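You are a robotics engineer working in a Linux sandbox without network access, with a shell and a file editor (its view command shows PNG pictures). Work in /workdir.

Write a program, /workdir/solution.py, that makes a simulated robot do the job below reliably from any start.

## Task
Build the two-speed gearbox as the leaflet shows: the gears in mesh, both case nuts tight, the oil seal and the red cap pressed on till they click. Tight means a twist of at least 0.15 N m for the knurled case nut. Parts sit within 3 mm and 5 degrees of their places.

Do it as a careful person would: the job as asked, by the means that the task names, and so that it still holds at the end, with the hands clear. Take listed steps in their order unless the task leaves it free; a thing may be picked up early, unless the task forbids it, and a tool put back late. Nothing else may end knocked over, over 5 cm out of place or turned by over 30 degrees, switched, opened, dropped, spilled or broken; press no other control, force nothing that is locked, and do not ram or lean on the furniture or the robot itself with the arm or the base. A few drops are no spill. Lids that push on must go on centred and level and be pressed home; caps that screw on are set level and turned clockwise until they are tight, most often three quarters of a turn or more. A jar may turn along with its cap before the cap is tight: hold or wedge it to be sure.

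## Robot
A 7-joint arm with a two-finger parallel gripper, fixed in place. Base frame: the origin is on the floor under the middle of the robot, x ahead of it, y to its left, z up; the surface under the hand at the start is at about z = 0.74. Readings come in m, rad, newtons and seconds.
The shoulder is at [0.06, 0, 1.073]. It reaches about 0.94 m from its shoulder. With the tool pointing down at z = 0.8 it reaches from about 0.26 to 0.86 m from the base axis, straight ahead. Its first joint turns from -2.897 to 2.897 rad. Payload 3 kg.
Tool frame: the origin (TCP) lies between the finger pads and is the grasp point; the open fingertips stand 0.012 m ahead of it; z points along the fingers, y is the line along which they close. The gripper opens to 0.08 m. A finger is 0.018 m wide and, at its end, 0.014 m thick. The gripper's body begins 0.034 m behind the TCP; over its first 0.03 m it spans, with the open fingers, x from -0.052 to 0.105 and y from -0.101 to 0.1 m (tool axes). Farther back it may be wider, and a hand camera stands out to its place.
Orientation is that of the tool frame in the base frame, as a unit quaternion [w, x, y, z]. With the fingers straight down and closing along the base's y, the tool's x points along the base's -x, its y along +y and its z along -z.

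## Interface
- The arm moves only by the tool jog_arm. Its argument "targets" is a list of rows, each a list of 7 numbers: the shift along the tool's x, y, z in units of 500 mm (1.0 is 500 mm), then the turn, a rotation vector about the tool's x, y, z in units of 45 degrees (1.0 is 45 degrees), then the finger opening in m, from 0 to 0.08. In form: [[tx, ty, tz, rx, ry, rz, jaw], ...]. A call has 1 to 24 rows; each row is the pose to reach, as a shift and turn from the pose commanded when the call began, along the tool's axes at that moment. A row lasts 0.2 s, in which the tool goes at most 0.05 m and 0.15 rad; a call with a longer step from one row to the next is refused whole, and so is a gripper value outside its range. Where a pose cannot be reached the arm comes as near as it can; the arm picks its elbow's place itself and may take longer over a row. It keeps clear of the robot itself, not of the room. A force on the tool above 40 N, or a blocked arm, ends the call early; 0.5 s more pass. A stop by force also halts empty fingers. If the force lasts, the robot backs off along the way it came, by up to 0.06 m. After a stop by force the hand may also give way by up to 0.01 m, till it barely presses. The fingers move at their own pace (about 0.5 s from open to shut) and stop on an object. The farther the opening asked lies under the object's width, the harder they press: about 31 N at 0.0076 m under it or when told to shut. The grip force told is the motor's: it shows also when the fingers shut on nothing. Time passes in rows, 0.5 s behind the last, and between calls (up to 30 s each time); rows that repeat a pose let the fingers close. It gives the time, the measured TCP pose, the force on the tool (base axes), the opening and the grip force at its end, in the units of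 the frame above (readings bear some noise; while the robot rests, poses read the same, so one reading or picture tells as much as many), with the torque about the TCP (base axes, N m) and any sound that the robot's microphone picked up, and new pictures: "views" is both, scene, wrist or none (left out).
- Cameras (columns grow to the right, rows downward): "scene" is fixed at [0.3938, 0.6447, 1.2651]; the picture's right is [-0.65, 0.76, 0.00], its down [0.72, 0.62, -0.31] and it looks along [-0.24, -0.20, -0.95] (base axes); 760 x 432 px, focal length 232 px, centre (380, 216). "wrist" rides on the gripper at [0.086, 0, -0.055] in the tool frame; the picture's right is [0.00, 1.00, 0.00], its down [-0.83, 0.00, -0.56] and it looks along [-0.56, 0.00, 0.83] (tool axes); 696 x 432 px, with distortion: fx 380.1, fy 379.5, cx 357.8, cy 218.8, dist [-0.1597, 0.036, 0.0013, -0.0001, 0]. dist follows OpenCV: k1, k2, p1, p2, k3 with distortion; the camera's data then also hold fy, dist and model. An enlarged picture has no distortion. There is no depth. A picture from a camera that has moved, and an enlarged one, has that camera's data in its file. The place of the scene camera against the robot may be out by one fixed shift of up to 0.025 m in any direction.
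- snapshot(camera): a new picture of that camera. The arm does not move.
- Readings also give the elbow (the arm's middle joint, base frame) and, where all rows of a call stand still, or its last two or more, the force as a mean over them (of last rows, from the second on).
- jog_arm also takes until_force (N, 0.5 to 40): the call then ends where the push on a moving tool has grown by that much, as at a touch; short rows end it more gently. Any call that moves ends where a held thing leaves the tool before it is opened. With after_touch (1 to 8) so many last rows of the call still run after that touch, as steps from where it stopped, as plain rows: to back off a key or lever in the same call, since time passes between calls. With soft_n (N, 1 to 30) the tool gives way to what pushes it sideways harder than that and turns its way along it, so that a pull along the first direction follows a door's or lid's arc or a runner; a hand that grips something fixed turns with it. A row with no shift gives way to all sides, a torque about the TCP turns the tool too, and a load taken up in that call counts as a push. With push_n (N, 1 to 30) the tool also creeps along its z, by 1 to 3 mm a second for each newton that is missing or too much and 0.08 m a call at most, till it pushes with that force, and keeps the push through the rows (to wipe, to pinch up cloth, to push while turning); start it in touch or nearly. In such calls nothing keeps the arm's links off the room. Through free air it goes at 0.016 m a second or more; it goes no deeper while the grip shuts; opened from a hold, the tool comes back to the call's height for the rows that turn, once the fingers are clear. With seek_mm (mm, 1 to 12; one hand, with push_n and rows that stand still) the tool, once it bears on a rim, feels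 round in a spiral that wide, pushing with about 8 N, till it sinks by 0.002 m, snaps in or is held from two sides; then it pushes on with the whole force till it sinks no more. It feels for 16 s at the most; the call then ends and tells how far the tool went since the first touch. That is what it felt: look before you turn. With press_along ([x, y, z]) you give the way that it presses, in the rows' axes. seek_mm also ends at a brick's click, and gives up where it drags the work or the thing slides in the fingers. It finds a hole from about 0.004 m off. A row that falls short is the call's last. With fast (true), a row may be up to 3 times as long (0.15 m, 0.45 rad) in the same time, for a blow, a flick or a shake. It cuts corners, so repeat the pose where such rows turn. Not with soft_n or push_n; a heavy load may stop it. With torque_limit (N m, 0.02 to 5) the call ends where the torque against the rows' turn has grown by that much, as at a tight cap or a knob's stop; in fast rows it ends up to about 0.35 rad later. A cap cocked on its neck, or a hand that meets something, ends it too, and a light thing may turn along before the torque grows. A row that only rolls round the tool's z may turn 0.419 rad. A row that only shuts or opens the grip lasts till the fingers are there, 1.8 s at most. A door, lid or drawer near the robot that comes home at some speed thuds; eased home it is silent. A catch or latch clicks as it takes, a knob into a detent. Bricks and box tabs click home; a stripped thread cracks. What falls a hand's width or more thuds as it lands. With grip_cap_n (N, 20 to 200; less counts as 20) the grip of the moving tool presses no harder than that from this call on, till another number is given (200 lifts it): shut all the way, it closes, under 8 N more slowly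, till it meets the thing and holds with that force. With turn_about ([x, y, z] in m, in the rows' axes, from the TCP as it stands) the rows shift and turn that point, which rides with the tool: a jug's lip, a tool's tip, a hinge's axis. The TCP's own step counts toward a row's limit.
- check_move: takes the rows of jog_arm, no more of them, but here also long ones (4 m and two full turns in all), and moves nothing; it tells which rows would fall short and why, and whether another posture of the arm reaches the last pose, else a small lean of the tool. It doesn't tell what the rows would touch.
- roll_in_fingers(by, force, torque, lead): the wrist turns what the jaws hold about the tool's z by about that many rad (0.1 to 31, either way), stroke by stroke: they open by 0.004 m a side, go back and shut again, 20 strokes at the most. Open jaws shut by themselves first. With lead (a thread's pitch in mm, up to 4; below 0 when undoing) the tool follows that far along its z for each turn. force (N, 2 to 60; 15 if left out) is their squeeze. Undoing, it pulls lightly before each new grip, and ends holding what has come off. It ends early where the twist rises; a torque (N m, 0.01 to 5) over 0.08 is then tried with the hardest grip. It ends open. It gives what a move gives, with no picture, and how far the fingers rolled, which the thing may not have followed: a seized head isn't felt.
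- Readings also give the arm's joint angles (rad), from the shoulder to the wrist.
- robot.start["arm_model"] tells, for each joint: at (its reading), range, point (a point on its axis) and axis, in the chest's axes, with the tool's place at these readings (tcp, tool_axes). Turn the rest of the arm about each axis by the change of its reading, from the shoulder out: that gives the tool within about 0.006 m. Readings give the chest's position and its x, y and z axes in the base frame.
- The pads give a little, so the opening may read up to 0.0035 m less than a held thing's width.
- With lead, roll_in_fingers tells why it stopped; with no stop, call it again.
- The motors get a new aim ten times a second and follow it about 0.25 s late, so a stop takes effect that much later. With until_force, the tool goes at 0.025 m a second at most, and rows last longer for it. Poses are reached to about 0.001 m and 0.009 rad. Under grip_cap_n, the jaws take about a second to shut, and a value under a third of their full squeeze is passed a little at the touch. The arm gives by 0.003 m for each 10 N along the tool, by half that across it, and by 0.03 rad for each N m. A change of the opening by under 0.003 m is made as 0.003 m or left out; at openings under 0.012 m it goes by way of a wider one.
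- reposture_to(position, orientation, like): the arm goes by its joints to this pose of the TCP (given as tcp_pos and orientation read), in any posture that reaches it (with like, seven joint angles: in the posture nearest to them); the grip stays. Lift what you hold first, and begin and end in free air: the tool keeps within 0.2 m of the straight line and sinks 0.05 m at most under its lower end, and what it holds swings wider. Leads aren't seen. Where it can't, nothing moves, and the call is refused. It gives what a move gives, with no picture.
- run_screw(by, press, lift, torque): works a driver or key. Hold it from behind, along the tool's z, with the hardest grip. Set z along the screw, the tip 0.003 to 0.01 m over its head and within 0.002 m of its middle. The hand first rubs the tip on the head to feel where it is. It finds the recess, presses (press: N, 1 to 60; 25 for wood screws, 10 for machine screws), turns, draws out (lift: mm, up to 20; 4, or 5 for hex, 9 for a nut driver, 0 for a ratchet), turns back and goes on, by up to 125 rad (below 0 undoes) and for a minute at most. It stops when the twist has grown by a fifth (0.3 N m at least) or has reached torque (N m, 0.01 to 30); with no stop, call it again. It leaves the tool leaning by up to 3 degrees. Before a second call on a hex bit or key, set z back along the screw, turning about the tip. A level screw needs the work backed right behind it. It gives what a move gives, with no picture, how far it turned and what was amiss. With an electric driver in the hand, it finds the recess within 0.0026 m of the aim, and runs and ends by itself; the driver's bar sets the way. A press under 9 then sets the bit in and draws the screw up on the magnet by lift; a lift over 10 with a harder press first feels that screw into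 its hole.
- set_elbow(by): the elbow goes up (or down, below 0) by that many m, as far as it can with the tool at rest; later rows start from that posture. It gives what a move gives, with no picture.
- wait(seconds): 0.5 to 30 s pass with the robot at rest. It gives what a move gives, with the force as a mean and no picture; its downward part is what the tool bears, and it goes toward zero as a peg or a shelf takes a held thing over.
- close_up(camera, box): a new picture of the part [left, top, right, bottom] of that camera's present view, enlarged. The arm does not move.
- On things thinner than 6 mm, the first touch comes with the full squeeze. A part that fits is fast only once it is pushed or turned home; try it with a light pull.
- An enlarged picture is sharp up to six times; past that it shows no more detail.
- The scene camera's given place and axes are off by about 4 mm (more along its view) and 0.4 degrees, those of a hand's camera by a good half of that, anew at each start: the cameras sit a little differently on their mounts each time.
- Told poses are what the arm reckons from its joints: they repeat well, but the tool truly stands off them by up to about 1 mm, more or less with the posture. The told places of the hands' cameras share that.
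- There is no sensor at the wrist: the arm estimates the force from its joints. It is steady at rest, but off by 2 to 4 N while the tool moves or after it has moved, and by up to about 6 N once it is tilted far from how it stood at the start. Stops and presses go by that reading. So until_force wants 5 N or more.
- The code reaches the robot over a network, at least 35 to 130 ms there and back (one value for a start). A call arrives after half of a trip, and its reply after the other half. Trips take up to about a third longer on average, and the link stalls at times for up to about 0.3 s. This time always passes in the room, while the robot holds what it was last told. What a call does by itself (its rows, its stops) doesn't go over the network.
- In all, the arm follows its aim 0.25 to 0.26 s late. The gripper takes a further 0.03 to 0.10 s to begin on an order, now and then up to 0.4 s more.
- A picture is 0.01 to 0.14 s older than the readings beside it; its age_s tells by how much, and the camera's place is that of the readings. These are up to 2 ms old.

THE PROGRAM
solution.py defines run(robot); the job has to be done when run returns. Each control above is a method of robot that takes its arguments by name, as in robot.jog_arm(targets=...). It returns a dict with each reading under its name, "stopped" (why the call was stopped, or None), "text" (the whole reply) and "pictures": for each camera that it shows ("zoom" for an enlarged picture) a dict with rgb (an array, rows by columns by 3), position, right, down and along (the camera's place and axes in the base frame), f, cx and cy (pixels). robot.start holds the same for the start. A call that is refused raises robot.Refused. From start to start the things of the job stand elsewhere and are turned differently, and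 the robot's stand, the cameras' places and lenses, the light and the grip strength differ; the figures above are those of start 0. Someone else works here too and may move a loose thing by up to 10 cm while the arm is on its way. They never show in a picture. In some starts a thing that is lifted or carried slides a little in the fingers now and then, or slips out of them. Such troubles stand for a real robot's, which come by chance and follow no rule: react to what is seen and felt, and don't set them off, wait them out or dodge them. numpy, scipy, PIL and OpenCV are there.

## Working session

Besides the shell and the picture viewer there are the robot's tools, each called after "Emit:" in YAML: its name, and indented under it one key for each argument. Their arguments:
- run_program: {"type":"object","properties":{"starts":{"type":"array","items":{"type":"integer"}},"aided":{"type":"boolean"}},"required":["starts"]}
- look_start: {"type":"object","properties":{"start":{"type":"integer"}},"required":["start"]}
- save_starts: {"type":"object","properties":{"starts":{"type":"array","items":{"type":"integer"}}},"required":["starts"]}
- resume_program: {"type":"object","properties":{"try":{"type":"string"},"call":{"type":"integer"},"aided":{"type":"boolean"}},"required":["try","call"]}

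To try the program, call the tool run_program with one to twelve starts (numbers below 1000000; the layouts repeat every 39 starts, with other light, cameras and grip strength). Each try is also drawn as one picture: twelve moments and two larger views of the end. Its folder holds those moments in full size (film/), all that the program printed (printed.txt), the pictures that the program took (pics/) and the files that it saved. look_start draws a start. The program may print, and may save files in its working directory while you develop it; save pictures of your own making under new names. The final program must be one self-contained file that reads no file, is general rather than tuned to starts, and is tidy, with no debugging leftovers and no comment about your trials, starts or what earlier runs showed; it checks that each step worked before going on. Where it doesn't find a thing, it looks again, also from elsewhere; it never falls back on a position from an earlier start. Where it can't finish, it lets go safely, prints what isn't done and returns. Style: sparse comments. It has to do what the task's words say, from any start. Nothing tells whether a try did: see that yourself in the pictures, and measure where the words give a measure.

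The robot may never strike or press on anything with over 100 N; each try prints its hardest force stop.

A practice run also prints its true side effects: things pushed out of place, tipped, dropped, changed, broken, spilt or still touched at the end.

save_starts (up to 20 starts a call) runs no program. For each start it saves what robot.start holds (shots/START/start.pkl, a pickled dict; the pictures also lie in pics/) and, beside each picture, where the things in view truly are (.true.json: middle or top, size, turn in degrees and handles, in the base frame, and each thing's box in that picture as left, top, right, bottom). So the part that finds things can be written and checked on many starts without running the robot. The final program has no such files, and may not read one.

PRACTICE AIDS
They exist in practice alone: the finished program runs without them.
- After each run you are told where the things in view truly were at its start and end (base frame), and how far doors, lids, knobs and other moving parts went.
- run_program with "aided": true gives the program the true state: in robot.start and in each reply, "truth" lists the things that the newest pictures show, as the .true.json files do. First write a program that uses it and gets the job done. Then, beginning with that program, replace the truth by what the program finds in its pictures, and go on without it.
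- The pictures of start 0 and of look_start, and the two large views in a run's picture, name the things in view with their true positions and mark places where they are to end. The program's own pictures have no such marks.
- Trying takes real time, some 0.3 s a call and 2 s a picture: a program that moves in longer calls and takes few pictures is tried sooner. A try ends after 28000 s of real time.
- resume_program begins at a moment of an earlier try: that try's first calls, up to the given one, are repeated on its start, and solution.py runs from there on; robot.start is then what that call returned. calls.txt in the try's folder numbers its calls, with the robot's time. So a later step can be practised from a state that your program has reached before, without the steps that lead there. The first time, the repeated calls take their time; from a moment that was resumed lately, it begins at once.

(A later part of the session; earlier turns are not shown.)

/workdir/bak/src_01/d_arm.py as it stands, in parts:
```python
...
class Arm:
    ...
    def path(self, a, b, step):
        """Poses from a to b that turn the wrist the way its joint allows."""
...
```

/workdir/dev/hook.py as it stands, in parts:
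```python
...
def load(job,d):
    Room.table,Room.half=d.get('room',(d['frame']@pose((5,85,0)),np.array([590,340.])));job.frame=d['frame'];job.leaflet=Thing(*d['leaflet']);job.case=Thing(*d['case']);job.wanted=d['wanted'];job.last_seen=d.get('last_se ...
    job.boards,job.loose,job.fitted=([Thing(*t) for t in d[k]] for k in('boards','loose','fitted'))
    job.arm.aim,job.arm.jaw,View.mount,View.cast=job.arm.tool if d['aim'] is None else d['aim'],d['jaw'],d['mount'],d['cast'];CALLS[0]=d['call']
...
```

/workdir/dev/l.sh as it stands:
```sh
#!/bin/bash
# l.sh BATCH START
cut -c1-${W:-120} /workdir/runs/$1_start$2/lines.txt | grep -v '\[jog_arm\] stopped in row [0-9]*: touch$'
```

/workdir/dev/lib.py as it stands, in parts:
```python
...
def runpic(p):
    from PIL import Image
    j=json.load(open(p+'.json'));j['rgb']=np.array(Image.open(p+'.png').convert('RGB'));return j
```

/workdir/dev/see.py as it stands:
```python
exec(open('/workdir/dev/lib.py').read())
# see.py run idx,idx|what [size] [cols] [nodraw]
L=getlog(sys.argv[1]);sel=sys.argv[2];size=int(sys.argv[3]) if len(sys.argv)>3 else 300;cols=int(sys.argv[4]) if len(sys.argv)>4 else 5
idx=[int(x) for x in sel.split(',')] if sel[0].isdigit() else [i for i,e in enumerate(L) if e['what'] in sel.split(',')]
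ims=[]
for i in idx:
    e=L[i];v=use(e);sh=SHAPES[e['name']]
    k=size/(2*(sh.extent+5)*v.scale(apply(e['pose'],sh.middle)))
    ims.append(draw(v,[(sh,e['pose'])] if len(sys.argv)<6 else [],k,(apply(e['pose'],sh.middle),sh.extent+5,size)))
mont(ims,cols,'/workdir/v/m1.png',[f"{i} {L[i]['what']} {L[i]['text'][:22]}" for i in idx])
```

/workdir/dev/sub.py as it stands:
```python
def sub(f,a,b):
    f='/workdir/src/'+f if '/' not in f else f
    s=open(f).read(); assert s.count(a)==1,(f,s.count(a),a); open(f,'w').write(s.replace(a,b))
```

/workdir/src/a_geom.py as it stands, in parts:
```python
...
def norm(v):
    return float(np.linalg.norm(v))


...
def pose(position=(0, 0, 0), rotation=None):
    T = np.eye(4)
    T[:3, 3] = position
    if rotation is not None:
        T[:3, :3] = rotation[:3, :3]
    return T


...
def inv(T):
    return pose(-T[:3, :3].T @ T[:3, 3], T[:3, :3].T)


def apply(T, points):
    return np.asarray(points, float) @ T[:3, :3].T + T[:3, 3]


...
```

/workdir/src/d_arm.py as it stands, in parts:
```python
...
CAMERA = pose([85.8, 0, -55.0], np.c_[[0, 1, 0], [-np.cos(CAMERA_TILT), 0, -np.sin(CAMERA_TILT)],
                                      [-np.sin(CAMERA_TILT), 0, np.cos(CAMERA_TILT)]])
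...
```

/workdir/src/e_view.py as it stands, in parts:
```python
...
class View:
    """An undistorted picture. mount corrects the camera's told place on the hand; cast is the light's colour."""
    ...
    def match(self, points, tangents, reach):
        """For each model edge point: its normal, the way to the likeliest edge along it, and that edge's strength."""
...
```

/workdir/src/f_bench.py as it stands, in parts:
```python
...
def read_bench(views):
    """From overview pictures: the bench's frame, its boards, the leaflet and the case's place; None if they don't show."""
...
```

Emit:
run_program:
  starts: [4,5,12,24,26,37]

```text
start 4: the program ran to its end; ended at 2496 s after 1200 calls; force stops 0; side effects: none; picture: runs/038_start4/film.png
truly, at the start (base frame, m): gearbox case middle [0.602, 0.25, 0.787], turned -47.0 degrees; ball bearing middle [0.367, 0.328, 0.754], turned -156.0 degrees; ball bearing middle [0.379, 0.23, 0.754], turned -145.0 degrees; long main shaft middle [0.404, 0.352, 0.791], turned -45.0 degrees; short lay shaft middle [0.45, 0.337, 0.777], turned 122.0 degrees; large gear middle [0.922, -0.028, 0.752], turned 41.0 degrees; small pinion middle [0.708, 0.08, 0.753], turned 17.0 degrees; black selector ring middle [0.821, 0.059, 0.755], turned 0.0 degrees; bronze spacer middle [0.785, -0.174, 0.75], turned -142.0 degrees; large brass gear middle [0.587, 0.007, 0.753], turned 60.0 degrees; small brass gear middle [0.659, 0.031, 0.753], turned 134.0 degrees; thrust washer middle [0.812, -0.02, 0.758], turned -45.0 degrees; brass dowel middle [0.278, 0.515, 0.751], turned 133.0 degrees; brass dowel middle [0.326, 0.249, 0.751], turned 155.0 degrees; green case gasket middle [0.295, 0.408, 0.758],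 turned -45.0 degrees; gearbox cover middle [0.404, 0.572, 0.773], turned -4.0 degrees
truly, at the end (base frame, m): gearbox case middle [0.616, 0.243, 0.787], turned -51.0 degrees; green case gasket middle [0.616, 0.244, 0.785], turned -51.0 degrees; gearbox cover middle [0.616, 0.244, 0.809], turned -51.0 degrees; chain sprocket middle [0.604, 0.259, 0.84], turned 112.0 degrees; knurled case nut middle [0.652, 0.198, 0.828], turned 116.0 degrees; red shaft cap middle [0.604, 0.259, 0.851], turned 65.0 degrees; gearbox shaft board middle [0.396, 0.408, 0.75], turned -45.0 degrees; gear board middle [0.766, 0.033, 0.748], turned -45.0 degrees; gearbox leaflet middle [0.79, 0.442, 0.873], turned -42.0 degrees
1197 ==== state 20  t=2492 cpu=805 | 25 troubles; failed [16, 17]

start 5: the program ran to its end; ended at 132 s after 63 calls; force stops 0; side effects: none; picture: runs/038_start5/film.png
truly, at the start (base frame, m): gearbox case middle [0.569, 0.405, 0.787], turned -42.0 degrees; ball bearing middle [0.469, 0.61, 0.754], turned -35.0 degrees; ball bearing middle [0.427, 0.478, 0.754], turned 37.0 degrees; long main shaft middle [0.318, 0.496, 0.791], turned -37.0 degrees; short lay shaft middle [0.411, 0.432, 0.768], turned -27.0 degrees; large gear middle [0.595, 0.165, 0.753], turned -151.0 degrees; small pinion middle [0.875, 0.253, 0.753], turned -139.0 degrees; black selector ring middle [0.755, 0.054, 0.755], turned 27.0 degrees; bronze spacer middle [0.595, 0.249, 0.755], turned 134.0 degrees; large brass gear middle [0.877, 0.156, 0.753], turned -155.0 degrees; small brass gear middle [0.677, 0.28, 0.753], turned -16.0 degrees; thrust washer middle [0.78, 0.149, 0.758], turned -43.0 degrees; brass dowel middle [0.392, 0.538, 0.76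], turned 101.0 degrees; brass dowel middle [0.558, 0.576, 0.751], turned -19.0 degrees; green case gasket middle [0.203, 0.537, 0.758], turned -37.0 degrees; gearbox cover middle [0.216, 0.706, 0.771], turned 172.0 degrees
truly, at the end (base frame, m): gearbox case middle [0.569, 0.405, 0.787], turned -42.0 degrees; ball bearing middle [0.469, 0.61, 0.754], turned -35.0 degrees; ball bearing middle [0.427, 0.478, 0.754], turned 37.0 degrees; long main shaft middle [0.318, 0.496, 0.791], turned -37.0 degrees; short lay shaft middle [0.411, 0.432, 0.768], turned -27.0 degrees; large gear middle [0.595, 0.165, 0.753], turned -151.0 degrees; black selector ring middle [0.755, 0.054, 0.755], turned 27.0 degrees; bronze spacer middle [0.595, 0.249, 0.755], turned 134.0 degrees; large brass gear middle [0.877, 0.156, 0.753], turned -155.0 degrees; small brass gear middle [0.677, 0.28, 0.753], turned -16.0 degrees; thrust washer middle [0.78, 0.149, 0.758], turned -43.0 degrees; brass dowel middle [0.392, 0.538, 0.76], turned 101.0 degrees; green case gasket middle [0.203, 0.537, 0.758], turned -37.0 degrees; gearbox cover middle [0.216, 0.706, 0.771], turned 172.0 degrees; chain sprocket middle [0.769, 0.32, 0.753], turned 46.0 degrees; knurled case nut middle [0.373, 0.602, 0.755], turned -116.0 degrees
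<run_path>.Trouble: the bench is not to be made out | 5 troubles; failed []

start 12: the program ran to its end; ended at 1857 s after 966 calls; force stops 0; side effects: none; picture: runs/038_start12/film.png
truly, at the start (base frame, m): gearbox case middle [0.264, 0.626, 0.787], turned -3.0 degrees; ball bearing middle [0.07, 0.449, 0.754], turned -142.0 degrees; ball bearing middle [0.115, 0.705, 0.754], turned 63.0 degrees; long main shaft middle [0.033, 0.53, 0.791], turned 0.0 degrees; short lay shaft middle [0.148, 0.534, 0.768], turned -151.0 degrees; large gear middle [0.492, 0.438, 0.753], turned -55.0 degrees; small pinion middle [0.671, 0.518, 0.752], turned 33.0 degrees; black selector ring middle [0.477, 0.712, 0.755], turned 160.0 degrees; bronze spacer middle [0.509, 0.612, 0.755], turned 111.0 degrees; large brass gear middle [0.66, 0.613, 0.753], turned -171.0 degrees; small brass gear middle [0.631, 0.416, 0.753], turned -148.0 degrees; thrust washer middle [0.588, 0.56, 0.758], turned 0.0 degrees; green case gasket middle [-0.084, 0.493, 0.758], turned 0.0 degrees; gearbox cover middle [-0.135, 0.627, 0.773], turned -86.0 degrees; chain sprocket middle [0.431, 0.605, 0.753], turned 178.0 degrees; knurled case nut middle [-0.042, 0.677, 0.755], turned 65.0 degrees
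truly, at the end (base frame, m): gearbox case middle [0.261, 0.597, 0.787], turned -4.0 degrees; green case gasket middle [0.261, 0.597, 0.785], turned -4.0 degrees; gearbox cover middle [0.261, 0.597, 0.809], turned -4.0 degrees; chain sprocket middle [0.242, 0.598, 0.84], turned -140.0 degrees; knurled case nut middle [0.282, 0.583, 0.839], turned 51.0 degrees; knurled case nut middle [0.319, 0.593, 0.828], turned -49.0 degrees; red shaft cap middle [0.242, 0.599, 0.851], turned 177.0 degrees; gearbox shaft board middle [-0.012, 0.565, 0.75], turned 0.0 degrees; gear board middle [0.518, 0.565, 0.748], turned 0.0 degrees; gearbox leaflet middle [0.237, 0.863, 0.873], turned 4.0 degrees
963 ==== state 20  t=1852 cpu=545 | 14 troubles; failed [16]

start 24: the program ran to its end; ended at 1083 s after 390 calls; force stops 0; side effects: none; picture: runs/038_start24/film.png
truly, at the start (base frame, m): gearbox case middle [0.449, 0.517, 0.787], turned -36.0 degrees; ball bearing middle [0.139, 0.535, 0.754], turned -68.0 degrees; ball bearing middle [0.29, 0.6, 0.754], turned -118.0 degrees; long main shaft middle [0.221, 0.599, 0.791], turned -45.0 degrees; short lay shaft middle [0.304, 0.704, 0.777], turned 59.0 degrees; large gear middle [0.726, 0.248, 0.753], turned -171.0 degrees; small pinion middle [0.592, 0.28, 0.753], turned -177.0 degrees; black selector ring middle [0.474, 0.174, 0.752], turned 133.0 degrees; bronze spacer middle [0.447, 0.267, 0.755], turned 78.0 degrees; large brass gear middle [0.522, 0.122, 0.751], turned 165.0 degrees; small brass gear middle [0.63, 0.145, 0.753], turned 171.0 degrees; thrust washer middle [0.635, 0.228, 0.758], turned -45.0 degrees; brass dowel middle [0.046, 0.706, 0.751], turned 28.0 degrees; brass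 dowel middle [0.332, 0.74, 0.76], turned 22.0 degrees; green case gasket middle [0.112, 0.656, 0.758], turned -45.0 degrees; gearbox cover middle [0.247, 0.838, 0.771], turned 112.0 degrees
truly, at the end (base frame, m): gearbox case middle [0.468, 0.502, 0.787], turned -36.0 degrees; ball bearing middle [0.452, 0.514, 0.775], turned -140.0 degrees; ball bearing middle [0.484, 0.491, 0.775], turned -83.0 degrees; long main shaft middle [0.526, 0.347, 0.756], turned 177.0 degrees; short lay shaft middle [0.484, 0.491, 0.799], turned 40.0 degrees; large gear middle [0.726, 0.248, 0.753], turned -171.0 degrees; small pinion middle [0.592, 0.28, 0.753], turned -177.0 degrees; black selector ring middle [0.474, 0.174, 0.752], turned 133.0 degrees; bronze spacer middle [0.447, 0.267, 0.755], turned 78.0 degrees; large brass gear middle [0.522, 0.122, 0.751], turned 165.0 degrees; small brass gear middle [0.63, 0.145, 0.753], turned 171.0 degrees; thrust washer middle [0.635, 0.228, 0.758], turned -45.0 degrees; brass dowel middle [0.046, 0.706, 0.751], turned 28.0 degrees; brass dowel middle [0.332, 0.74, 0.76], turned 22.0 degrees; green case gasket middle [0.112, 0.656, 0.758], turned -45.0 degrees; gearbox cover middle [0.247, 0.838, 0.771], turned 112.0 degrees
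<run_path>.Trouble: the main shaft is not fitted | 11 troubles; failed [3]

start 26: the program ran to its end; ended at 1997 s after 1090 calls; force stops 0; side effects: none; picture: runs/038_start26/film.png
truly, at the start (base frame, m): gearbox case middle [0.535, 0.311, 0.787], turned 40.0 degrees; ball bearing middle [0.405, 0.492, 0.754], turned 122.0 degrees; ball bearing middle [0.423, 0.552, 0.754], turned -26.0 degrees; long main shaft middle [0.363, 0.474, 0.791], turned -46.0 degrees; short lay shaft middle [0.414, 0.386, 0.777], turned 114.0 degrees; large gear middle [0.578, 0.127, 0.753], turned -12.0 degrees; small pinion middle [0.609, 0.06, 0.752], turned -52.0 degrees; black selector ring middle [0.688, -0.027, 0.753], turned 90.0 degrees; bronze spacer middle [0.814, 0.163, 0.755], turned -50.0 degrees; large brass gear middle [0.673, 0.089, 0.753], turned 129.0 degrees; small brass gear middle [0.807, 0.025, 0.753], turned 15.0 degrees; thrust washer middle [0.786, 0.087, 0.758], turned -47.0 degrees; brass dowel middle [0.33, 0.466, 0.76], turned -42.0 degrees; green case gasket middle [0.256, 0.533, 0.758], turned -46.0 degrees; gearbox cover middle [0.354, 0.664, 0.773], turned -26.0 degrees; chain sprocket middle [0.771, 0.287, 0.753], turned 44.0 degrees
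truly, at the end (base frame, m): gearbox case middle [0.535, 0.312, 0.787], turned 40.0 degrees; green case gasket middle [0.534, 0.312, 0.785], turned 40.0 degrees; gearbox cover middle [0.535, 0.311, 0.809], turned 40.0 degrees; chain sprocket middle [0.52, 0.299, 0.84], turned 55.0 degrees; knurled case nut middle [0.49, 0.275, 0.828], turned -121.0 degrees; knurled case nut middle [0.579, 0.349, 0.828], turned 89.0 degrees; red shaft cap middle [0.52, 0.299, 0.851], turned 53.0 degrees; gearbox shaft board middle [0.357, 0.531, 0.75], turned -46.0 degrees; gear board middle [0.742, 0.141, 0.748], turned -47.0 degrees; gearbox leaflet middle [0.751, 0.526, 0.873], turned -43.0 degrees
1087 ==== state 20  t=1993 cpu=371 | 8 troubles; failed []

start 37: the program ran to its end; ended at 1864 s after 1030 calls; force stops 0; side effects: none; picture: runs/038_start37/film.png
truly, at the start (base frame, m): gearbox case middle [0.633, 0.335, 0.787], turned 60.0 degrees; ball bearing middle [0.292, 0.389, 0.752], turned -83.0 degrees; ball bearing middle [0.449, 0.405, 0.754], turned -168.0 degrees; long main shaft middle [0.38, 0.472, 0.791], turned -38.0 degrees; short lay shaft middle [0.425, 0.347, 0.768], turned 24.0 degrees; large gear middle [0.572, 0.115, 0.753], turned -76.0 degrees; small pinion middle [0.626, 0.062, 0.753], turned 143.0 degrees; black selector ring middle [0.757, -0.097, 0.755], turned 147.0 degrees; bronze spacer middle [0.87, 0.2, 0.755], turned -47.0 degrees; large brass gear middle [0.692, 0.171, 0.753], turned -45.0 degrees; small brass gear middle [0.862, 0.114, 0.753], turned -35.0 degrees; thrust washer middle [0.812, 0.051, 0.758], turned -45.0 degrees; brass dowel middle [0.356, 0.405, 0.76], turned -19.0 degrees; brass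 dowel middle [0.462, 0.336, 0.751], turned 108.0 degrees; green case gasket middle [0.265, 0.514, 0.758], turned -38.0 degrees; gearbox cover middle [0.385, 0.647, 0.773], turned 147.0 degrees
truly, at the end (base frame, m): gearbox case middle [0.633, 0.335, 0.787], turned 59.0 degrees; long main shaft middle [0.623, 0.319, 0.811], turned -59.0 degrees; green case gasket middle [0.634, 0.335, 0.785], turned 59.0 degrees; gearbox cover middle [0.634, 0.335, 0.809], turned 59.0 degrees; chain sprocket middle [0.797, 0.258, 0.753], turned -177.0 degrees; knurled case nut middle [0.663, 0.385, 0.828], turned 174.0 degrees; knurled case nut middle [0.386, 0.342, 0.755], turned 26.0 degrees; green oil seal middle [0.754, 0.14, 0.753], turned 120.0 degrees; red shaft cap middle [0.678, 0.094, 0.755], turned 3.0 degrees; gear board middle [0.765, 0.104, 0.748], turned -45.0 degrees; gearbox shaft board middle [0.366, 0.528, 0.75], turned -38.0 degrees; gearbox leaflet middle [0.79, 0.503, 0.873], turned -45.0 degrees
1027 ==== state 20  t=1862 cpu=380 | 46 troubles; failed [16, 17, 18, 19]
```

```bash
cd /workdir; W=140 dev/l.sh 038 5 | head -20; sed -n 1,70p src/f_bench.py
```

```text
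rss 253
drops [4, 7, 8, 12, 16, 18]
10 TROUBLE in look the bench is not to be seen
22 TROUBLE in look the bench is not to be seen
34 TROUBLE in look the bench is not to be seen
46 TROUBLE in look the bench is not to be seen
58 TROUBLE in look the bench is not to be seen
Traceback (most recent call last):
  File "solution.py", line 2166, in run
    job.find_bench()
    ~~~~~~~~~~~~~~^^
  File "solution.py", line 2090, in find_bench
    raise Trouble("the bench is not to be made out")
<run_path>.Trouble: the bench is not to be made out

# ---------------------------------------------------------------- the bench

GRID = 2.5
STANDING = (40, 40, 0.3, 0.002, 0.002, 0.3)


def plan_view(views, image_of, height):
    """The pictures' mean, seen from straight above, over the robot's surroundings; also each cell's place."""
    steps = np.arange(-1150, 1150, GRID, dtype=np.float32)
    places = np.dstack([*np.meshgrid(steps, steps), np.full((len(steps),) * 2, np.float32(height))])
    images, strips = [image_of(view) for view in views], []
    for strip in np.array_split(places, 20):
        shown = [view.shows(strip) for view in views]
        total = sum(view.sample(image, view.project(strip)) * seen for view, image, seen in zip(views, images, shown))
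        strips.append(total / np.maximum(sum(shown), 1))
    return np.vstack(strips), places


def patches(mask, closing):
    """The filled outlines of a mask's patches, largest first."""
    mask = cv2.morphologyEx(np.uint8(mask), cv2.MORPH_OPEN, np.ones((3, 3)))
    mask = cv2.morphologyEx(mask, cv2.MORPH_CLOSE, np.ones((closing, closing)))
    outlines = sorted(cv2.findContours(mask, cv2.RETR_EXTERNAL, cv2.CHAIN_APPROX_NONE)[0], key=cv2.contourArea, reverse=True)
    return [cv2.fillConvexPoly(np.zeros_like(mask), cv2.convexHull(outline), 1) > 0 for outline in outlines[:4]]


def read_bench(views):
    """From overview pictures: the bench's frame, its boards, the leaflet and the case's place; None if they don't show."""
    for _ in range(2):
        wood = np.vstack([view.chroma()[view.tint("wood") > 0.9] for view in views])
        green = np.vstack([view.chroma()[view.tint("table") > 0.9] for view in views])
        if min(len(wood), len(green)) < 2000:
            return None
        View.cast = View.cast + (np.median(wood, 0) - TINTS["wood"] + np.median(green, 0) - TINTS["table"]) / 2
        for view in views:
            view.forget()
    green, places = plan_view(views, lambda view: view.tint("table"), TABLE)
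    table = patches(green > 0.5, 9)[0]
    boards = []
    for patch in patches((plan_view(views, lambda view: view.tint("wood"), BOARD)[0] > 0.45) & table, 5):
        centre, sides, angle = cv2.minAreaRect(places[patch][:, :2].copy())
        if 255 < min(sides) and max(sides) < 345:
            T = pose((*centre, TABLE), spin(np.radians(angle)))
            boards.append(fit(SHAPES["board"], T, views, (25, 15, 8, 5), STANDING))
    if len(boards) != 2:
        return None
    boards.sort(key=lambda T: -azimuth(T[:3, 3]))
    along = heading(boards[1][:3, 3] - boards[0][:3, 3])
    boards = [T @ spin(PI / 2 * round((along - heading(T[:3, 0])) / (PI / 2))) for T in boards]
    frame = pose((boards[0][:3, 3] + boards[1][:3, 3]) / 2, spin(along + np.mean([wrap(heading(T[:3, 0]) - along) for T in boards])))
    middle, _, angle = cv2.minAreaRect(places[table][:, :2].copy())
    outline = pose((*middle, TABLE), spin(along + wrap(np.radians(angle) - along, PI / 2)))
    half = np.abs(apply(inv(outline), places[table])[:, :2]).max(0)
    if (half - np.abs(apply(inv(outline), [T[:3, 3] for T in boards])[:, :2]) < (260, 200)).any():
        return None
    Room.table, Room.half = outline, half
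    blue = plan_view(views, lambda view: view.tint("blue"), TABLE + 12)[0] * table
    blue[apply(inv(frame), places)[..., 1] > 230] = 0
    case = places.reshape(-1, 3)[cv2.blur(blue, (64, 64)).argmax()].astype(float)
    paper = plan_view(views, lambda view: view.tint("grey") * (view.log[..., 1] > np.median(view.log[..., 1])), BOARD)[0]
    sheets = patches((paper > 0.7) & table & (apply(inv(frame), places)[..., 1] > 130), 11)
    if not sheets:
        return None
    sheet = apply(inv(frame), places[sheets[0]])
    foot = sheet[sheet[:, 1] < sheet[:, 1].min() + 60]
    T = frame @ pose(((foot[:, 0].min() + foot[:, 0].max()) / 2, foot[:, 1].min() + 8, 10), rot([LEAFLET_SLOPE, 0, 0]))
    leaflet = fit(SHAPES["leaflet"], T, views, (25, 15, 8, 5), (30, 30, 2, 0.02, 0.002, 0.2), frame)
    return frame, [Thing("holder board", boards[0]), Thing("gear board", boards[1])], Thing("leaflet", leaflet), case
```

```bash
cd /workdir; ls runs/038_start5/pics | head -8; sed -n 1,75p src/e_view.py; cat > /tmp/d15.py <<'EOF'
exec(open('/workdir/dev/lib.py').read())
fs=sorted(glob.glob('/workdir/runs/038_start5/pics/*zoom*.png'))[:5]
ims=[cv2.resize(runpic(f[:-4])['rgb'],(520,323)) for f in fs]; ims.append(ims[0]*0)
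cv2.imwrite('/workdir/v/m1.png',np.vstack([np.hstack(ims[:3]),np.hstack(ims[3:])])[...,::-1])
EOF
python3 /tmp/d15.py
```

```text
000_scene.json
000_scene.png
000_wrist.json
000_wrist.png
002_zoom.json
002_zoom.png
005_zoom.json
005_zoom.png
# ---------------------------------------------------------------- seeing

TINTS = {"wood": (0.17, -0.37), "table": (-0.25, -0.21), "grey": (0.0, -0.06), "brass": (0.22, -0.7),
         "bronze": (0.55, -0.55), "brown": (0.37, -0.38), "green": (-0.43, -0.34), "deep green": (-0.65, -0.24),
         "blue": (-0.22, 0.27), "red": (0.85, -0.05)}


class View:
    """An undistorted picture. mount corrects the camera's told place on the hand; cast is the light's colour."""
    mount, cast = np.eye(4), np.zeros(2)

    def __init__(self, picture, tool=None, opening=80.0):
        self.rgb, self.opening = picture["rgb"], opening
        self.f, self.centre = float(picture["f"]), np.array([picture["cx"], picture["cy"]]) - 0.5
        axes = Rotation.from_matrix(np.c_[picture["right"], picture["down"], picture["along"]]).as_matrix()
        self.tool = None if tool is None else pose(tool[:3, 3], axes @ CAMERA[:3, :3].T)
        self.told = pose(1000 * np.asarray(picture["position"]), axes) if tool is None else self.tool @ CAMERA
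        self.forget()

    def forget(self):
        self.size = np.array(self.rgb.shape[1::-1])
        self.log = np.log(self.rgb.astype(np.float32) + 14)
        self.tensors, self.tints = {}, None

    def cropped(self, point, half, scale):
        """The part round a point, with scale pixels to a millimetre."""
        crop, k, size = copy.copy(self), scale / self.scale(point), 2 * int(half * scale) + 1
        offset = size // 2 - k * self.project(point)
        smooth = cv2.GaussianBlur(self.rgb, (0, 0), 0.4 / k) if k < 0.8 else self.rgb
        crop.rgb = cv2.warpAffine(smooth, np.c_[k * np.eye(2), offset], (size, size), borderMode=cv2.BORDER_REPLICATE)
        crop.f, crop.centre = k * self.f, k * self.centre + offset
        crop.forget()
        return crop

    def chroma(self):
        smooth = cv2.GaussianBlur(self.log, (0, 0), 0.9)
        return smooth[..., ::2] - smooth[..., 1:2] - View.cast.astype(np.float32)

    def tint(self, *names):
        """How likely each pixel has one of these colours."""
        if self.tints is None:
            red, blue = cv2.split(self.chroma())
            odds = [np.exp(-np.minimum((np.square(red - r) + np.square(blue - b)) / 0.012, 80)) for r, b in TINTS.values()]
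            total = sum(odds)
            self.tints = {name: np.uint8(255 * odd / total + 0.5) for name, odd in zip(TINTS, odds)}
        return sum(self.tints[name] / np.float32(255) for name in names)

    @property
    def camera(self):
        return self.told if self.tool is None else self.told @ View.mount

    @property
    def eye(self):
        return self.camera[:3, 3]

    def project(self, points):
        p = apply(inv(self.camera), points)
        return p[..., :2] / np.maximum(p[..., 2:], 1.0) * self.f + self.centre

    def onto(self, pixels, height):
        """Where the rays through the pixels meet a level plane."""
        pixels = np.asarray(pixels, float)
        rays = np.concatenate([(pixels - self.centre) / self.f, np.ones_like(pixels[..., :1])], -1) @ self.camera[:3, :3].T
        return self.eye + rays * (height - self.eye[2]) / np.minimum(rays[..., 2:], -0.05)

    def scale(self, point):
        """Pixels to a millimetre."""
        return self.f / max(20.0, apply(inv(self.camera), point)[2])

    def shows(self, points, margin=3):
        """Which points are in the picture and not behind a finger."""
        pixels = self.project(points)
        shown = ((pixels > margin) & (pixels < self.size - 1 - margin)).all(-1)
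        if self.tool is None:
            return shown
```

View /workdir/v/m1.png

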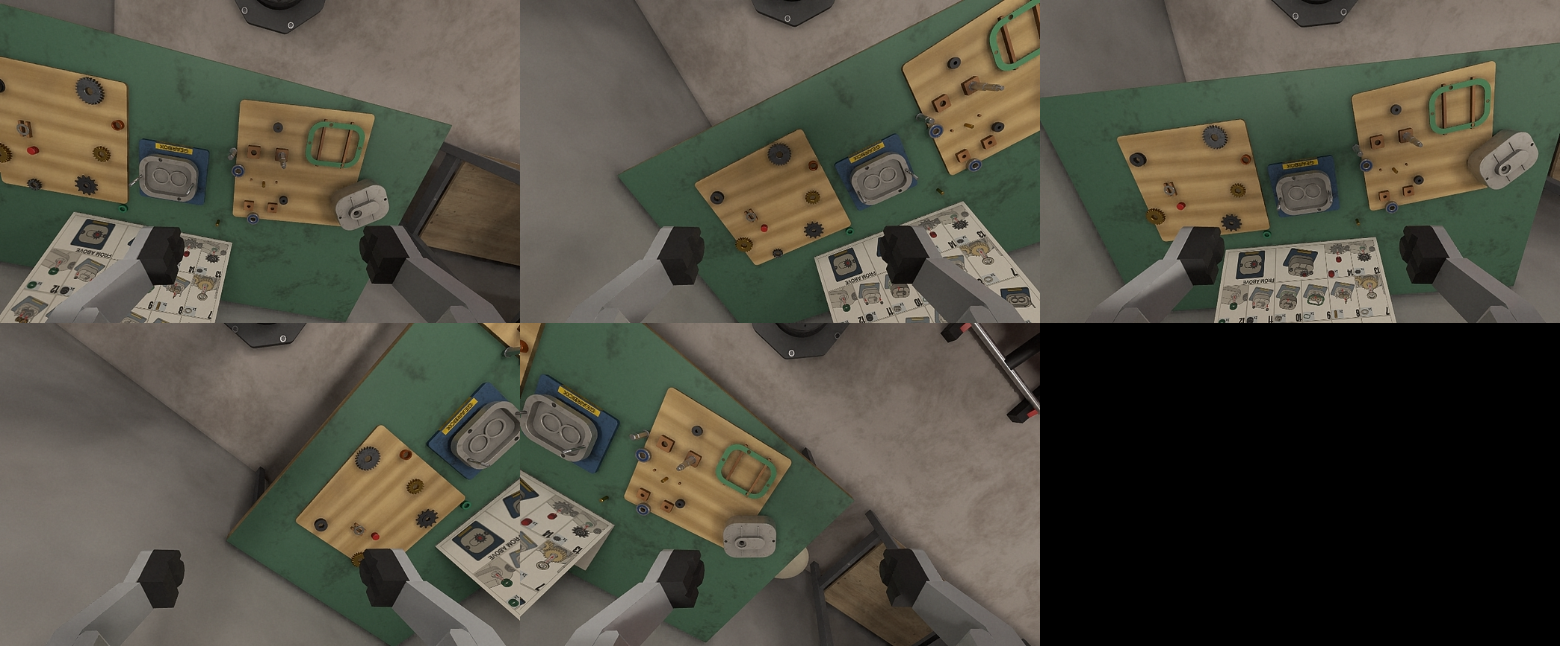

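```bash
cd /workdir; cat > /tmp/d16.py <<'EOF'
exec(open('/workdir/dev/lib.py').read())
import inspect as I
src=open('/workdir/src/f_bench.py').read(); a=src.index('def read_bench'); b=src.index('\n\n\n',a)
code=src[a:b].replace("    if len(boards) != 2:","    print('boards',len(boards))\n    if len(boards) != 2:").replace("    if (half -","    print('half',half,apply(inv(outline), [T[:3, 3] for T in boards])[:, :2])\n    if (half -").replace("    if not sheets","    print('sheets',len(sheets))\n    if not sheets")
code=code.replace("        if 255 <","        print(sides)\n        if 255 <")
exec(code)
def mk(f):
    j=runpic(f[:-4]); cam=pose(1000*np.array(j['position']),np.c_[j['right'],j['down'],j['along']]); return View(j,cam@inv(CAMERA),80)
fs=sorted(glob.glob('/workdir/runs/038_start5/pics/*zoom*.png'))[:5]
for n in (2,3,5): print(n, bool(read_bench([mk(f) for f in fs[:n]])))
for r in sorted(glob.glob('/workdir/runs/03[678]_start*/state00.pkl')):
    d=pickle.load(open(r,'rb')); T,h=d['room']; print(r.split('/')[-2],h,(h-np.abs(apply(inv(T),[b[1][:3,3] for b in d['boards']])[:,:2])).ravel().round())
EOF
python3 /tmp/d16.py
```

```text
(306.906982421875, 306.5706481933594)
(304.5, 315.5)
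(49.497474670410156, 113.1370849609375)
(12.374368667602539, 38.890872955322266)
boards 2
half [592.41 344.6 ] [[-280.97 -156.18]
 [ 269.35  -99.5 ]]
2 False
(306.06610107421875, 306.57061767578125)
(302.49993896484375, 312.49993896484375)
(44.194175720214844, 79.54951477050781)
(12.374368667602539, 37.12310791015625)
boards 2
half [592.41 344.6 ] [[-281.1  -155.95]
 [ 269.59  -99.69]]
3 False
(306.99395751953125, 306.3796691894531)
(302.99993896484375, 311.99993896484375)
(41.87952423095703, 81.56640625)
(12.374368667602539, 37.12310791015625)
boards 2
half [593.02 343.73] [[-281.53 -152.58]
 [ 269.38  -98.97]]
5 False
036_start17 [592.2  339.41] [296. 242. 330. 249.]
036_start18 [590. 340.] [333. 207. 323. 250.]
036_start2 [595.74 342.95] [283. 278. 336. 249.]
036_start28 [586.25 337.5 ] [298. 251. 323. 240.]
036_start7 [592.5 352.5] [305. 256. 333. 249.]
036_start9 [592.5 340. ] [330. 245. 318. 247.]
037_start11 [595.74 342.06] [286. 258. 328. 249.]
037_start14 [597.51 344.71] [327. 249. 339. 250.]
037_start15 [593.75 342.5 ] [306. 226. 320. 228.]
037_start20 [594.85 340.3 ] [293. 204. 331. 250.]
037_start28 [586.25 336.25] [298. 249. 323. 237.]
037_start7 [592.5 352.5] [305. 256. 332. 249.]
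038_start12 [592.5  341.25] [324. 251. 331. 250.]
038_start24 [597.51 345.6 ] [334. 251. 332. 251.]
038_start26 [595.74 342.95] [320. 261. 326. 258.]
038_start37 [599.27 346.48] [275. 270. 341. 253.]
038_start4 [601.04 347.37] [333. 256. 343. 252.]
```

```bash
cd /workdir; python3 - <<'EOF'
exec(open('/workdir/dev/sub.py').read())
sub('f_bench.py','''    if (half - np.abs(apply(inv(outline), [T[:3, 3] for T in boards])[:, :2]) < (260, 200)).any():''','''    if len(views) < 5 and (half - np.abs(apply(inv(outline), [T[:3, 3] for T in boards])[:, :2]) < (260, 170)).any():''')
EOF
W=130 dev/l.sh 038 24 | sed -n '2p;/state 3 /,$p' | head -70
```

```text
drops [1, 3, 5, 13, 16, 19]
129 ==== state 3 main shaft t=209 cpu=29
131 inspect#25 main shaft 0.33 [220.8 599.5 791. ] tilt 0
134 gripped main shaft 12.10 12 37.20
137   [jog_arm] EMULATED in row 13 of 15: the held thing left the tool | EMULATED in row 13 of 15: the held thing left the tool
137 TROUBLE EMULATED in row 13 of 15: the held thing left the tool
144 case#26  0.60 -0.15 0.02 0.09 | -0.0 -0.0 -0.0
145 fitted#27 main shaft 0.20 -19.08 -0.40 30.68 | -0.3 -0.5 12.3
147 case#28  0.64 0.73 0.14 0.13 | -0.0 -0.0 -0.1
148 fitted#29 main shaft 0.24 -20.26 -0.19 30.64 | 0.2 0.7 49.0
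150 case#30  0.64 -0.51 0.17 0.12 | 0.0 0.0 0.1
151 fitted#31 main shaft 0.20 -19.28 -0.80 30.68 | -0.9 -0.2 -0.8
153 spot 1 1 [('main shaft', 93)] missing 0
155 inspect#32 main shaft 0.60 [401.1 603.6 747.7] tilt 94
157 inspect#33 main shaft 0.54 [401.3 602.3 749.3] tilt 97
161 push [27.  0.  0.] -1.30 2.10 -0.30
165 spot 1 1 [('main shaft', 94)] missing 0
167 inspect#34 main shaft 0.55 [403.1 603.6 749.5] tilt 98
169 inspect#35 main shaft 0.54 [402.7 603.2 748.3] tilt 97
173 push [27.  0.  0.] -3.30 0.80 -0.90
177 spot 1 1 [('main shaft', 92)] missing 0
179 inspect#36 main shaft 0.41 [404.  604.3 747.7] tilt 94
181 inspect#37 main shaft 0.47 [403.9 603.6 748.5] tilt 97
185 push [25.  0.  0.] -0.30 0.40 0.30
189 spot 1 1 [('main shaft', 90)] missing 0
191 inspect#38 main shaft 0.53 [404.3 604.  749.6] tilt 99
193 inspect#39 main shaft 0.48 [404.3 604.1 748.8] tilt 97
197 push [27.  0.  0.] -3.50 0.70 3.70
201 spot 1 1 [('main shaft', 88)] missing 0
203 inspect#40 main shaft 0.39 [404.9 606.2 749.9] tilt 98
205 inspect#41 main shaft 0.26 [405.2 605.7 750.3] tilt 100
207 spot 1 0 [] missing 1
216 rummage main shaft 0.35 [-87.1  48.4   7.3] tilt 94
218 inspect#42 main shaft 0.48 [406.5 607.7 748.6] tilt 96
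220 inspect#43 main shaft 0.37 [407.9 607.7 754. ] tilt 96
224 push [27.  0.  0.] -1.10 -2.00 -0.20
228 spot 1 0 [] missing 1
239 rummage main shaft 0.33 [-87.6  51.3   7. ] tilt 96
241 inspect#44 main shaft 0.42 [404.7 603.9 753.6] tilt 90
243 inspect#45 main shaft 0.50 [405.4 606.1 747.6] tilt 93
247 push [ 23. -17.   0.] -12.60 10.70 3.30
251 case#46  0.62 -1.82 -0.76 0.05 | -0.0 0.0 0.3
253 inspect#47 main shaft 0.53 [406.2 604.8 749.5] tilt 98
253 TROUBLE the main shaft could not be taken
257 inspect#48 main shaft 0.51 [406.3 604.6 749.9] tilt 99
261 push [-10. -25.   0.] -0.30 2.30 0.40
265 spot 1 0 [] missing 1
276 rummage main shaft 0.56 [-107.6   21.6    6.4] tilt 94
278 inspect#49 main shaft 0.58 [394.5 583.4 748.4] tilt 90
280 inspect#50 main shaft 0.53 [394.4 582.8 749.1] tilt 90
284 push [-19. -19.   0.] 1.40 1.00 -2.10
288 spot 1 1 [('main shaft', 93)] missing 0
290 inspect#51 main shaft 0.49 [377.4 565.7 749.1] tilt 90
292 inspect#52 main shaft 0.38 [376.6 564.7 748.1] tilt 92
295 gripped main shaft 10.90 12 37.30
299 held#53 main shaft 0.51 -16.20 -0.62 -21.02 | -1.5 8.5 -16.1
302 set down main shaft 3.59 47.87
306 inspect#54 main shaft 0.18 [515.  312.7 790. ] tilt 0
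308 spot 1 1 [('main shaft', 94)] missing 0
310 inspect#55 main shaft 0.61 [525.7 295.  757.3] tilt 95
313 inspect#56 main shaft 0.58 [525.7 295.1 757.5] tilt 91
315 inspect#57 main shaft 0.59 [525.7 294.9 757.4] tilt 96
317 inspect#58 main shaft 0.62 [525.7 295.4 756.6] tilt 93
320 gripped main shaft 13.40 12 37.30
324 held#59 main shaft 0.42 4.54 -0.57 1.70 | -0.7 4.0 -1.5
324 TROUBLE the main shaft sits badly in the fingers
328 held#60 main shaft 0.38 39.60 0.31 -19.02 | 4.2 -25.4 -13.9
328 TROUBLE the main shaft sits badly in the fingers
333 held#61 main shaft 0.44 6.62 -0.74 1.71 | -0.9 1.8 -0.8
333 TROUBLE in recover the main shaft sits badly in the fingers
```

```bash
cd /workdir; W=130 dev/l.sh 038 24 | sed -n '/333 TROUBLE/,$p' | head -24; python3 dev/see.py 038_start24 25,33,48,53,54,58,59,61 400 4
```

```text
333 TROUBLE in recover the main shaft sits badly in the fingers
343 spot 1 1 [('main shaft', 96)] missing 0
345 inspect#62 main shaft 0.54 [536.2 218.3 756.8] tilt 95
347 inspect#63 main shaft 0.56 [536.5 219.  756.9] tilt 94
350 gripped main shaft 11.10 12 36.80
353 held#64 main shaft 0.49 2.86 0.30 -0.47 | -0.1 -3.3 1.4
353 TROUBLE there is no way to set the main shaft down
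357 held#65 main shaft 0.22 -1.76 0.51 -20.16 | 0.7 3.0 1.0
357 TROUBLE the main shaft sits badly in the fingers
360 TROUBLE in recover there is no way to set the main shaft down
368 spot 1 1 [('main shaft', 95)] missing 0
370 inspect#66 main shaft 0.60 [489.7 338.1 757.1] tilt 95
372 inspect#67 main shaft 0.53 [489.5 338.6 757.8] tilt 97
375 gripped main shaft 12.20 12 37.20
376 TROUBLE there is no way to set the main shaft down
FAILED the main shaft is not fitted
Traceback (most recent call last):
  File "solution.py", line 2173, in run
    try: job.fit_in(SEATS[k])
         ~~~~~~~~~~^^^^^^^^^^
  File "solution.py", line 2058, in fit_in
    raise Trouble(f"the {seat.name} is not fitted")
<run_path>.Trouble: the main shaft is not fitted
```

View /workdir/v/m1.png

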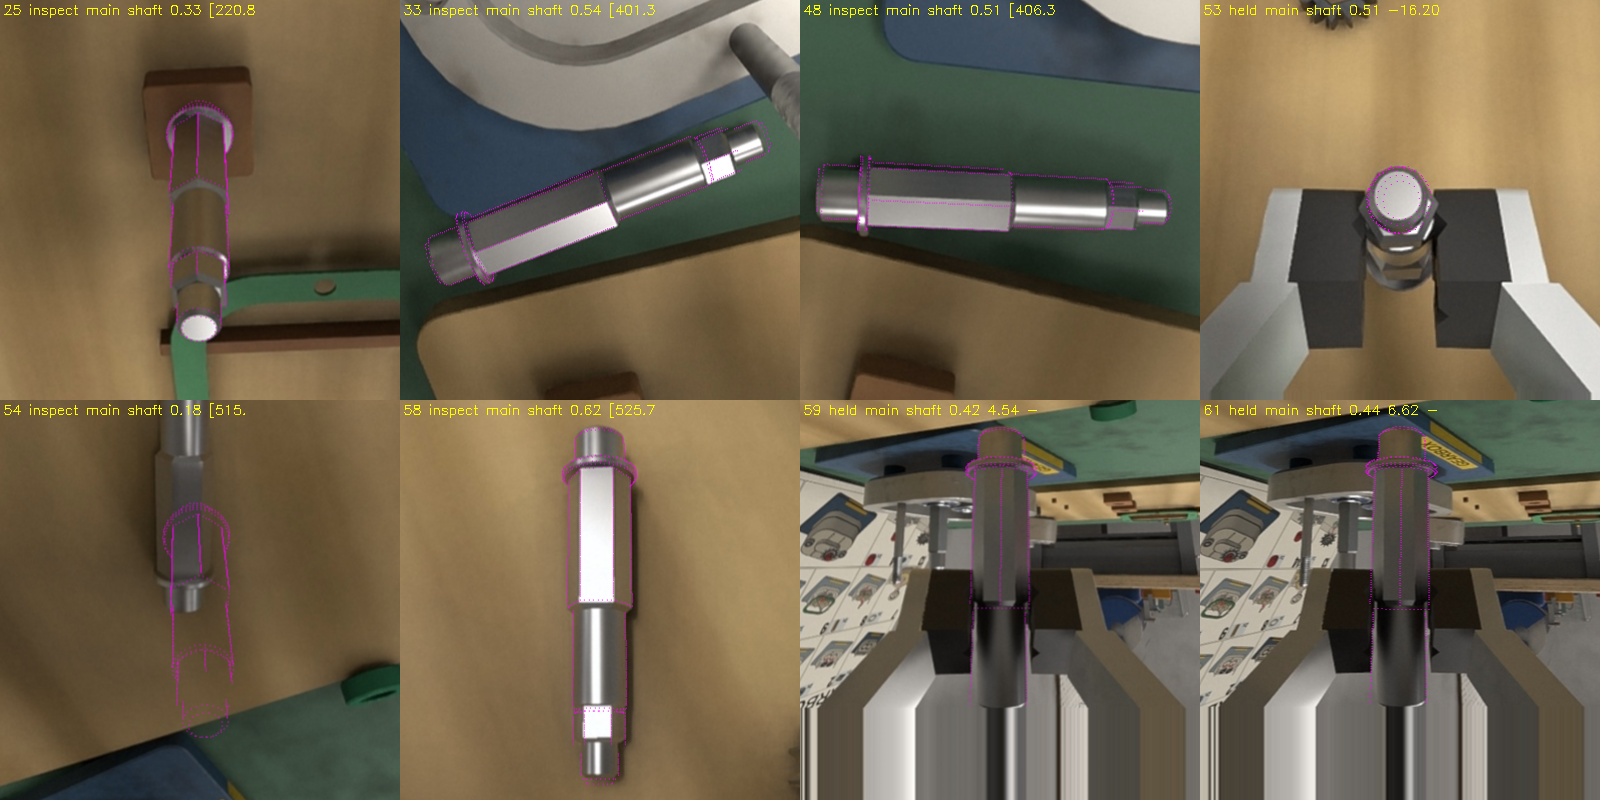

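```bash
cd /workdir; cat > dev/slips.py <<'EOF'
import glob,re,pickle,numpy as np,os
out=[]
for f in sorted(glob.glob('/workdir/runs/03*_start*/lines.txt')+glob.glob('/workdir/runs/04*_start*/lines.txt')):
    d=os.path.dirname(f)
    if not os.path.exists(d+'/joints.npy') or not glob.glob(d+'/state*.pkl'): continue
    J={int(r[0]):r[8:11]*1000 for r in np.load(d+'/joints.npy')}; case=pickle.load(open(sorted(glob.glob(d+'/state*.pkl'))[0],'rb'))['case'][1][:3,3]
    g=None
    for l in open(f):
        m=re.match(r'(\d+) gripped (\D+) ',l)
        if m: g=(int(m[1]),m[2])
        m=re.match(r'(\d+)\s+\[jog_arm\] stopped in row (\d+).*left the tool',l)
        if m and g and int(m[1]) in J and g[0] in J:
            c=int(m[1]); out.append('%s:%s +%d r%s moved %d up %d case %d'%(d.split('/')[-1].replace('_start','/'),g[1][:9],c-g[0],m[2],np.linalg.norm((J[c]-J[g[0]])[:2]),(J[c]-J[g[0]])[2],np.linalg.norm((J[c]-case)[:2])))
print('\n'.join(out[-45:]))
EOF
python3 dev/slips.py
```

```text
030/7:bearing +2 r4 moved 9 up 96 case 247
030/7:bearing +1 r4 moved 0 up 15 case 293
030/7:bearing +2 r13 moved 258 up 120 case 34
031/3:gasket +7 r21 moved 316 up 78 case 60
032/1:cover +2 r3 moved 53 up 48 case 400
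032/1:sprocket +2 r7 moved 117 up 75 case 144
035/18:small bra +2 r3 moved 22 up 61 case 284
035/18:large bra +2 r4 moved 39 up 93 case 151
035/2:pinion +2 r6 moved 76 up 116 case 143
036/18:large gea +2 r5 moved 56 up 69 case 363
036/2:pinion +2 r9 moved 40 up 61 case 166
036/2:small bra +2 r4 moved 44 up 65 case 166
036/7:spacer +2 r5 moved 51 up 70 case 379
036/7:dowel +2 r7 moved 62 up 40 case 212
037/14:gasket +2 r6 moved 69 up 55 case 267
037/14:sprocket +1 r2 moved 0 up 6 case 241
037/15:dowel +2 r1 moved 0 up 22 case 183
037/15:gasket +2 r4 moved 51 up 55 case 312
037/15:nut +2 r4 moved 16 up 76 case 160
037/7:spacer +2 r5 moved 65 up 70 case 363
037/7:dowel +2 r5 moved 72 up 60 case 221
038/26:dowel +2 r10 moved 98 up 92 case 159
038/26:gasket +8 r6 moved 403 up 57 case 46
038/4:bearing +2 r5 moved 35 up 97 case 188
038/4:dowel +2 r13 moved 266 up 70 case 158
038/4:nut +2 r7 moved 104 up 97 case 128
038/4:sprocket +2 r8 moved 125 up 119 case 117
```

```bash
cd /workdir; W=115 dev/l.sh 038 12 | sed -n '2p;/state 16 /,/state 18/p' | grep -v "case#.* 0\.[4-9]" | head -60
```

```text
drops [1, 9, 10, 12, 15, 16]
823 ==== state 16 nut t=1546 cpu=350
825 inspect#174 nut 0.24 [ 29.2 312.2 751.5] tilt 97
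826   [jog_arm] out of reach, approached as far as the arm can: row 6 (row 6: the arm would meet the robot's body; 
826 TROUBLE a pose is out of reach
830 spot 1 1 [('nut', 90)] missing 0
832 inspect#175 nut 0.26 [-37.6 305.3 757.3] tilt 84
832 spot 1 1 [('nut', 90)] missing 0
834 inspect#176 nut 0.23 [-19.5 305.5 759.2] tilt 85
834 spot 1 1 [('nut', 90)] missing 0
836 inspect#177 nut 0.14 [100.9 302.6 756.3] tilt 94
841   [jog_arm] out of reach, approached as far as the arm can: row 4 (row 4: the arm would meet the robot's body; 
841 TROUBLE a pose is out of reach
845 spot 1 1 [('nut', 90)] missing 0
847 inspect#178 nut 0.16 [ 81.2 303.6 756. ] tilt 91
847 spot 1 0 [] missing 1
852   [jog_arm] out of reach, approached as far as the arm can: row 4 (row 4: the arm would meet the robot's body; 
852 TROUBLE a pose is out of reach
856 spot 1 0 [] missing 1
864 spot 4 1 [('nut', 90)] missing 0
865   [jog_arm] out of reach, approached as far as the arm can: row 5 (row 5: the arm would meet the robot's body; 
865 TROUBLE a pose is out of reach
868   [jog_arm] out of reach, approached as far as the arm can: row 2 (row 2: the arm would meet the robot's body; 
868 TROUBLE a pose is out of reach
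871   [jog_arm] out of reach, approached as far as the arm can: row 2 (row 2: the arm would meet the robot's body; 
871 TROUBLE a pose is out of reach
874   [jog_arm] out of reach, approached as far as the arm can: row 2 (row 2: the arm would meet the robot's body; 
874 TROUBLE a pose is out of reach
FAILED the nut is not fitted
876 ==== state 17 seal t=1724 cpu=536
879 push [ -4. -30.   0.] 3.50 19.10 -1.50
885 inspect#180 seal 0.80 [453.3 522.7 753. ] tilt 0
888 gripped seal 20.40 22 43.70
891 held#181 seal 0.83 0.43 -0.19 0.26 | 0.3 -0.4 -1.0
895 lower seal 91.26 91.30 [-0.1  0.2  0. ] -0.20 -2.20 0.70 20.40
900 fitted#184 seal 0.82 -19.52 -0.59 89.28 | 0.3 -0.1 30.9
903 press seal 4.00 -0.16 0.80 -2.60 8.70
904 press seal 8.00 -0.36 -0.40 -5.50 16.80
905   [jog_arm] heard: snap | None
905 press seal 12.00 -1.26 -1.90 -9.70 23.40
910 fitted#186 seal 0.81 -19.44 -0.31 87.80 | 0.7 0.0 31.5
910 ==== state 18 sprocket t=1778 cpu=540
```

```bash
cd /workdir; W=115 dev/l.sh 038 37 | sed -n '2p;/state 16 /,/state 18/p' | grep -v "case#.* 0\.[4-9]" | head -48
```

```text
drops [5, 6, 10, 13, 16, 17]
871 ==== state 16 nut t=1629 cpu=336
873 inspect#164 nut 0.79 [177.1 468.  750.9] tilt 91
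876 gripped nut 20.50 22 37.00
879 held#165 nut 0.84 -0.13 0.20 -0.38 | 0.2 0.5 0.1
882 set down nut 20.40 49.14
886 inspect#166 nut 0.78 [327.3 425.5 755.4] tilt 0
888 inspect#167 nut 0.82 [327.  425.4 755.4] tilt 0
891 gripped nut 20.90 22 36.60
894   [jog_arm] EMULATED in row 11 of 15: the held thing left the tool | EMULATED in row 11 of 15: the held thing l
894 TROUBLE EMULATED in row 11 of 15: the held thing left the tool
902 fitted#169 nut 0.19 -58.16 -0.04 81.22 | -0.1 -0.1 0.1
905 fitted#171 nut 0.17 -57.96 0.11 83.58 | -0.3 0.5 0.1
908 fitted#173 nut 0.15 -58.03 -0.11 81.34 | -0.0 0.3 0.8
910 spot 1 1 [('nut', 0)] missing 0
912 inspect#174 nut 0.62 [498.4 343.9 742.6] tilt 12
915 inspect#175 nut 0.74 [498.5 344.  746.4] tilt 180
917 inspect#176 nut 0.69 [498.6 343.9 746.4] tilt 180
920 gripped nut 20.90 22 36.70
924 held#177 nut 0.69 -0.34 -0.18 -0.75 | 0.3 0.9 0.9
926   [jog_arm] out of reach, approached as far as the arm can: row 3 (row 3: joint 6, 7 at its end (1 is at the sh
926 TROUBLE a pose is out of reach
928 TROUBLE in recover there is no way to set the nut down
931   [jog_arm] out of reach, approached as far as the arm can: row 3 (row 3: joint 6, 7 at its end (1 is at the sh
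931 TROUBLE in recover a pose is out of reach
934   [jog_arm] out of reach, approached as far as the arm can: row 3 (row 3: joint 6, 7 at its end (1 is at the sh
934 TROUBLE in recover a pose is out of reach
934 TROUBLE the nut sits badly in the fingers
936 TROUBLE the nut sits badly in the fingers
938 TROUBLE in recover there is no way to set the nut down
941   [jog_arm] out of reach, approached as far as the arm can: row 12 (row 12: joint 6, 7 at its end (1 is at the 
941 TROUBLE in recover a pose is out of reach
944   [jog_arm] out of reach, approached as far as the arm can: row 2 (row 2: joint 6, 7 at its end (1 is at the sh
944 TROUBLE in recover a pose is out of reach
944 TROUBLE the nut sits badly in the fingers
946 TROUBLE the nut sits badly in the fingers
948 TROUBLE in recover there is no way to set the nut down
951   [jog_arm] out of reach, approached as far as the arm can: row 2 (row 2: joint 6, 7 at its end (1 is at the sh
951 TROUBLE in recover a pose is out of reach
954   [jog_arm] out of reach, approached as far as the arm can: row 2 (row 2: joint 6, 7 at its end (1 is at the sh
954 TROUBLE in recover a pose is out of reach
954 TROUBLE the nut sits badly in the fingers
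FAILED the nut is not fitted
956 ==== state 17 seal t=1782 cpu=373
956 TROUBLE the seal sits badly in the fingers
958 TROUBLE the seal sits badly in the fingers
960 TROUBLE in recover there is no way to set the nut down
963   [jog_arm] out of reach, approached as far as the arm can: row 2 (row 2: joint 6, 7 at its end (1 is at the sh
```

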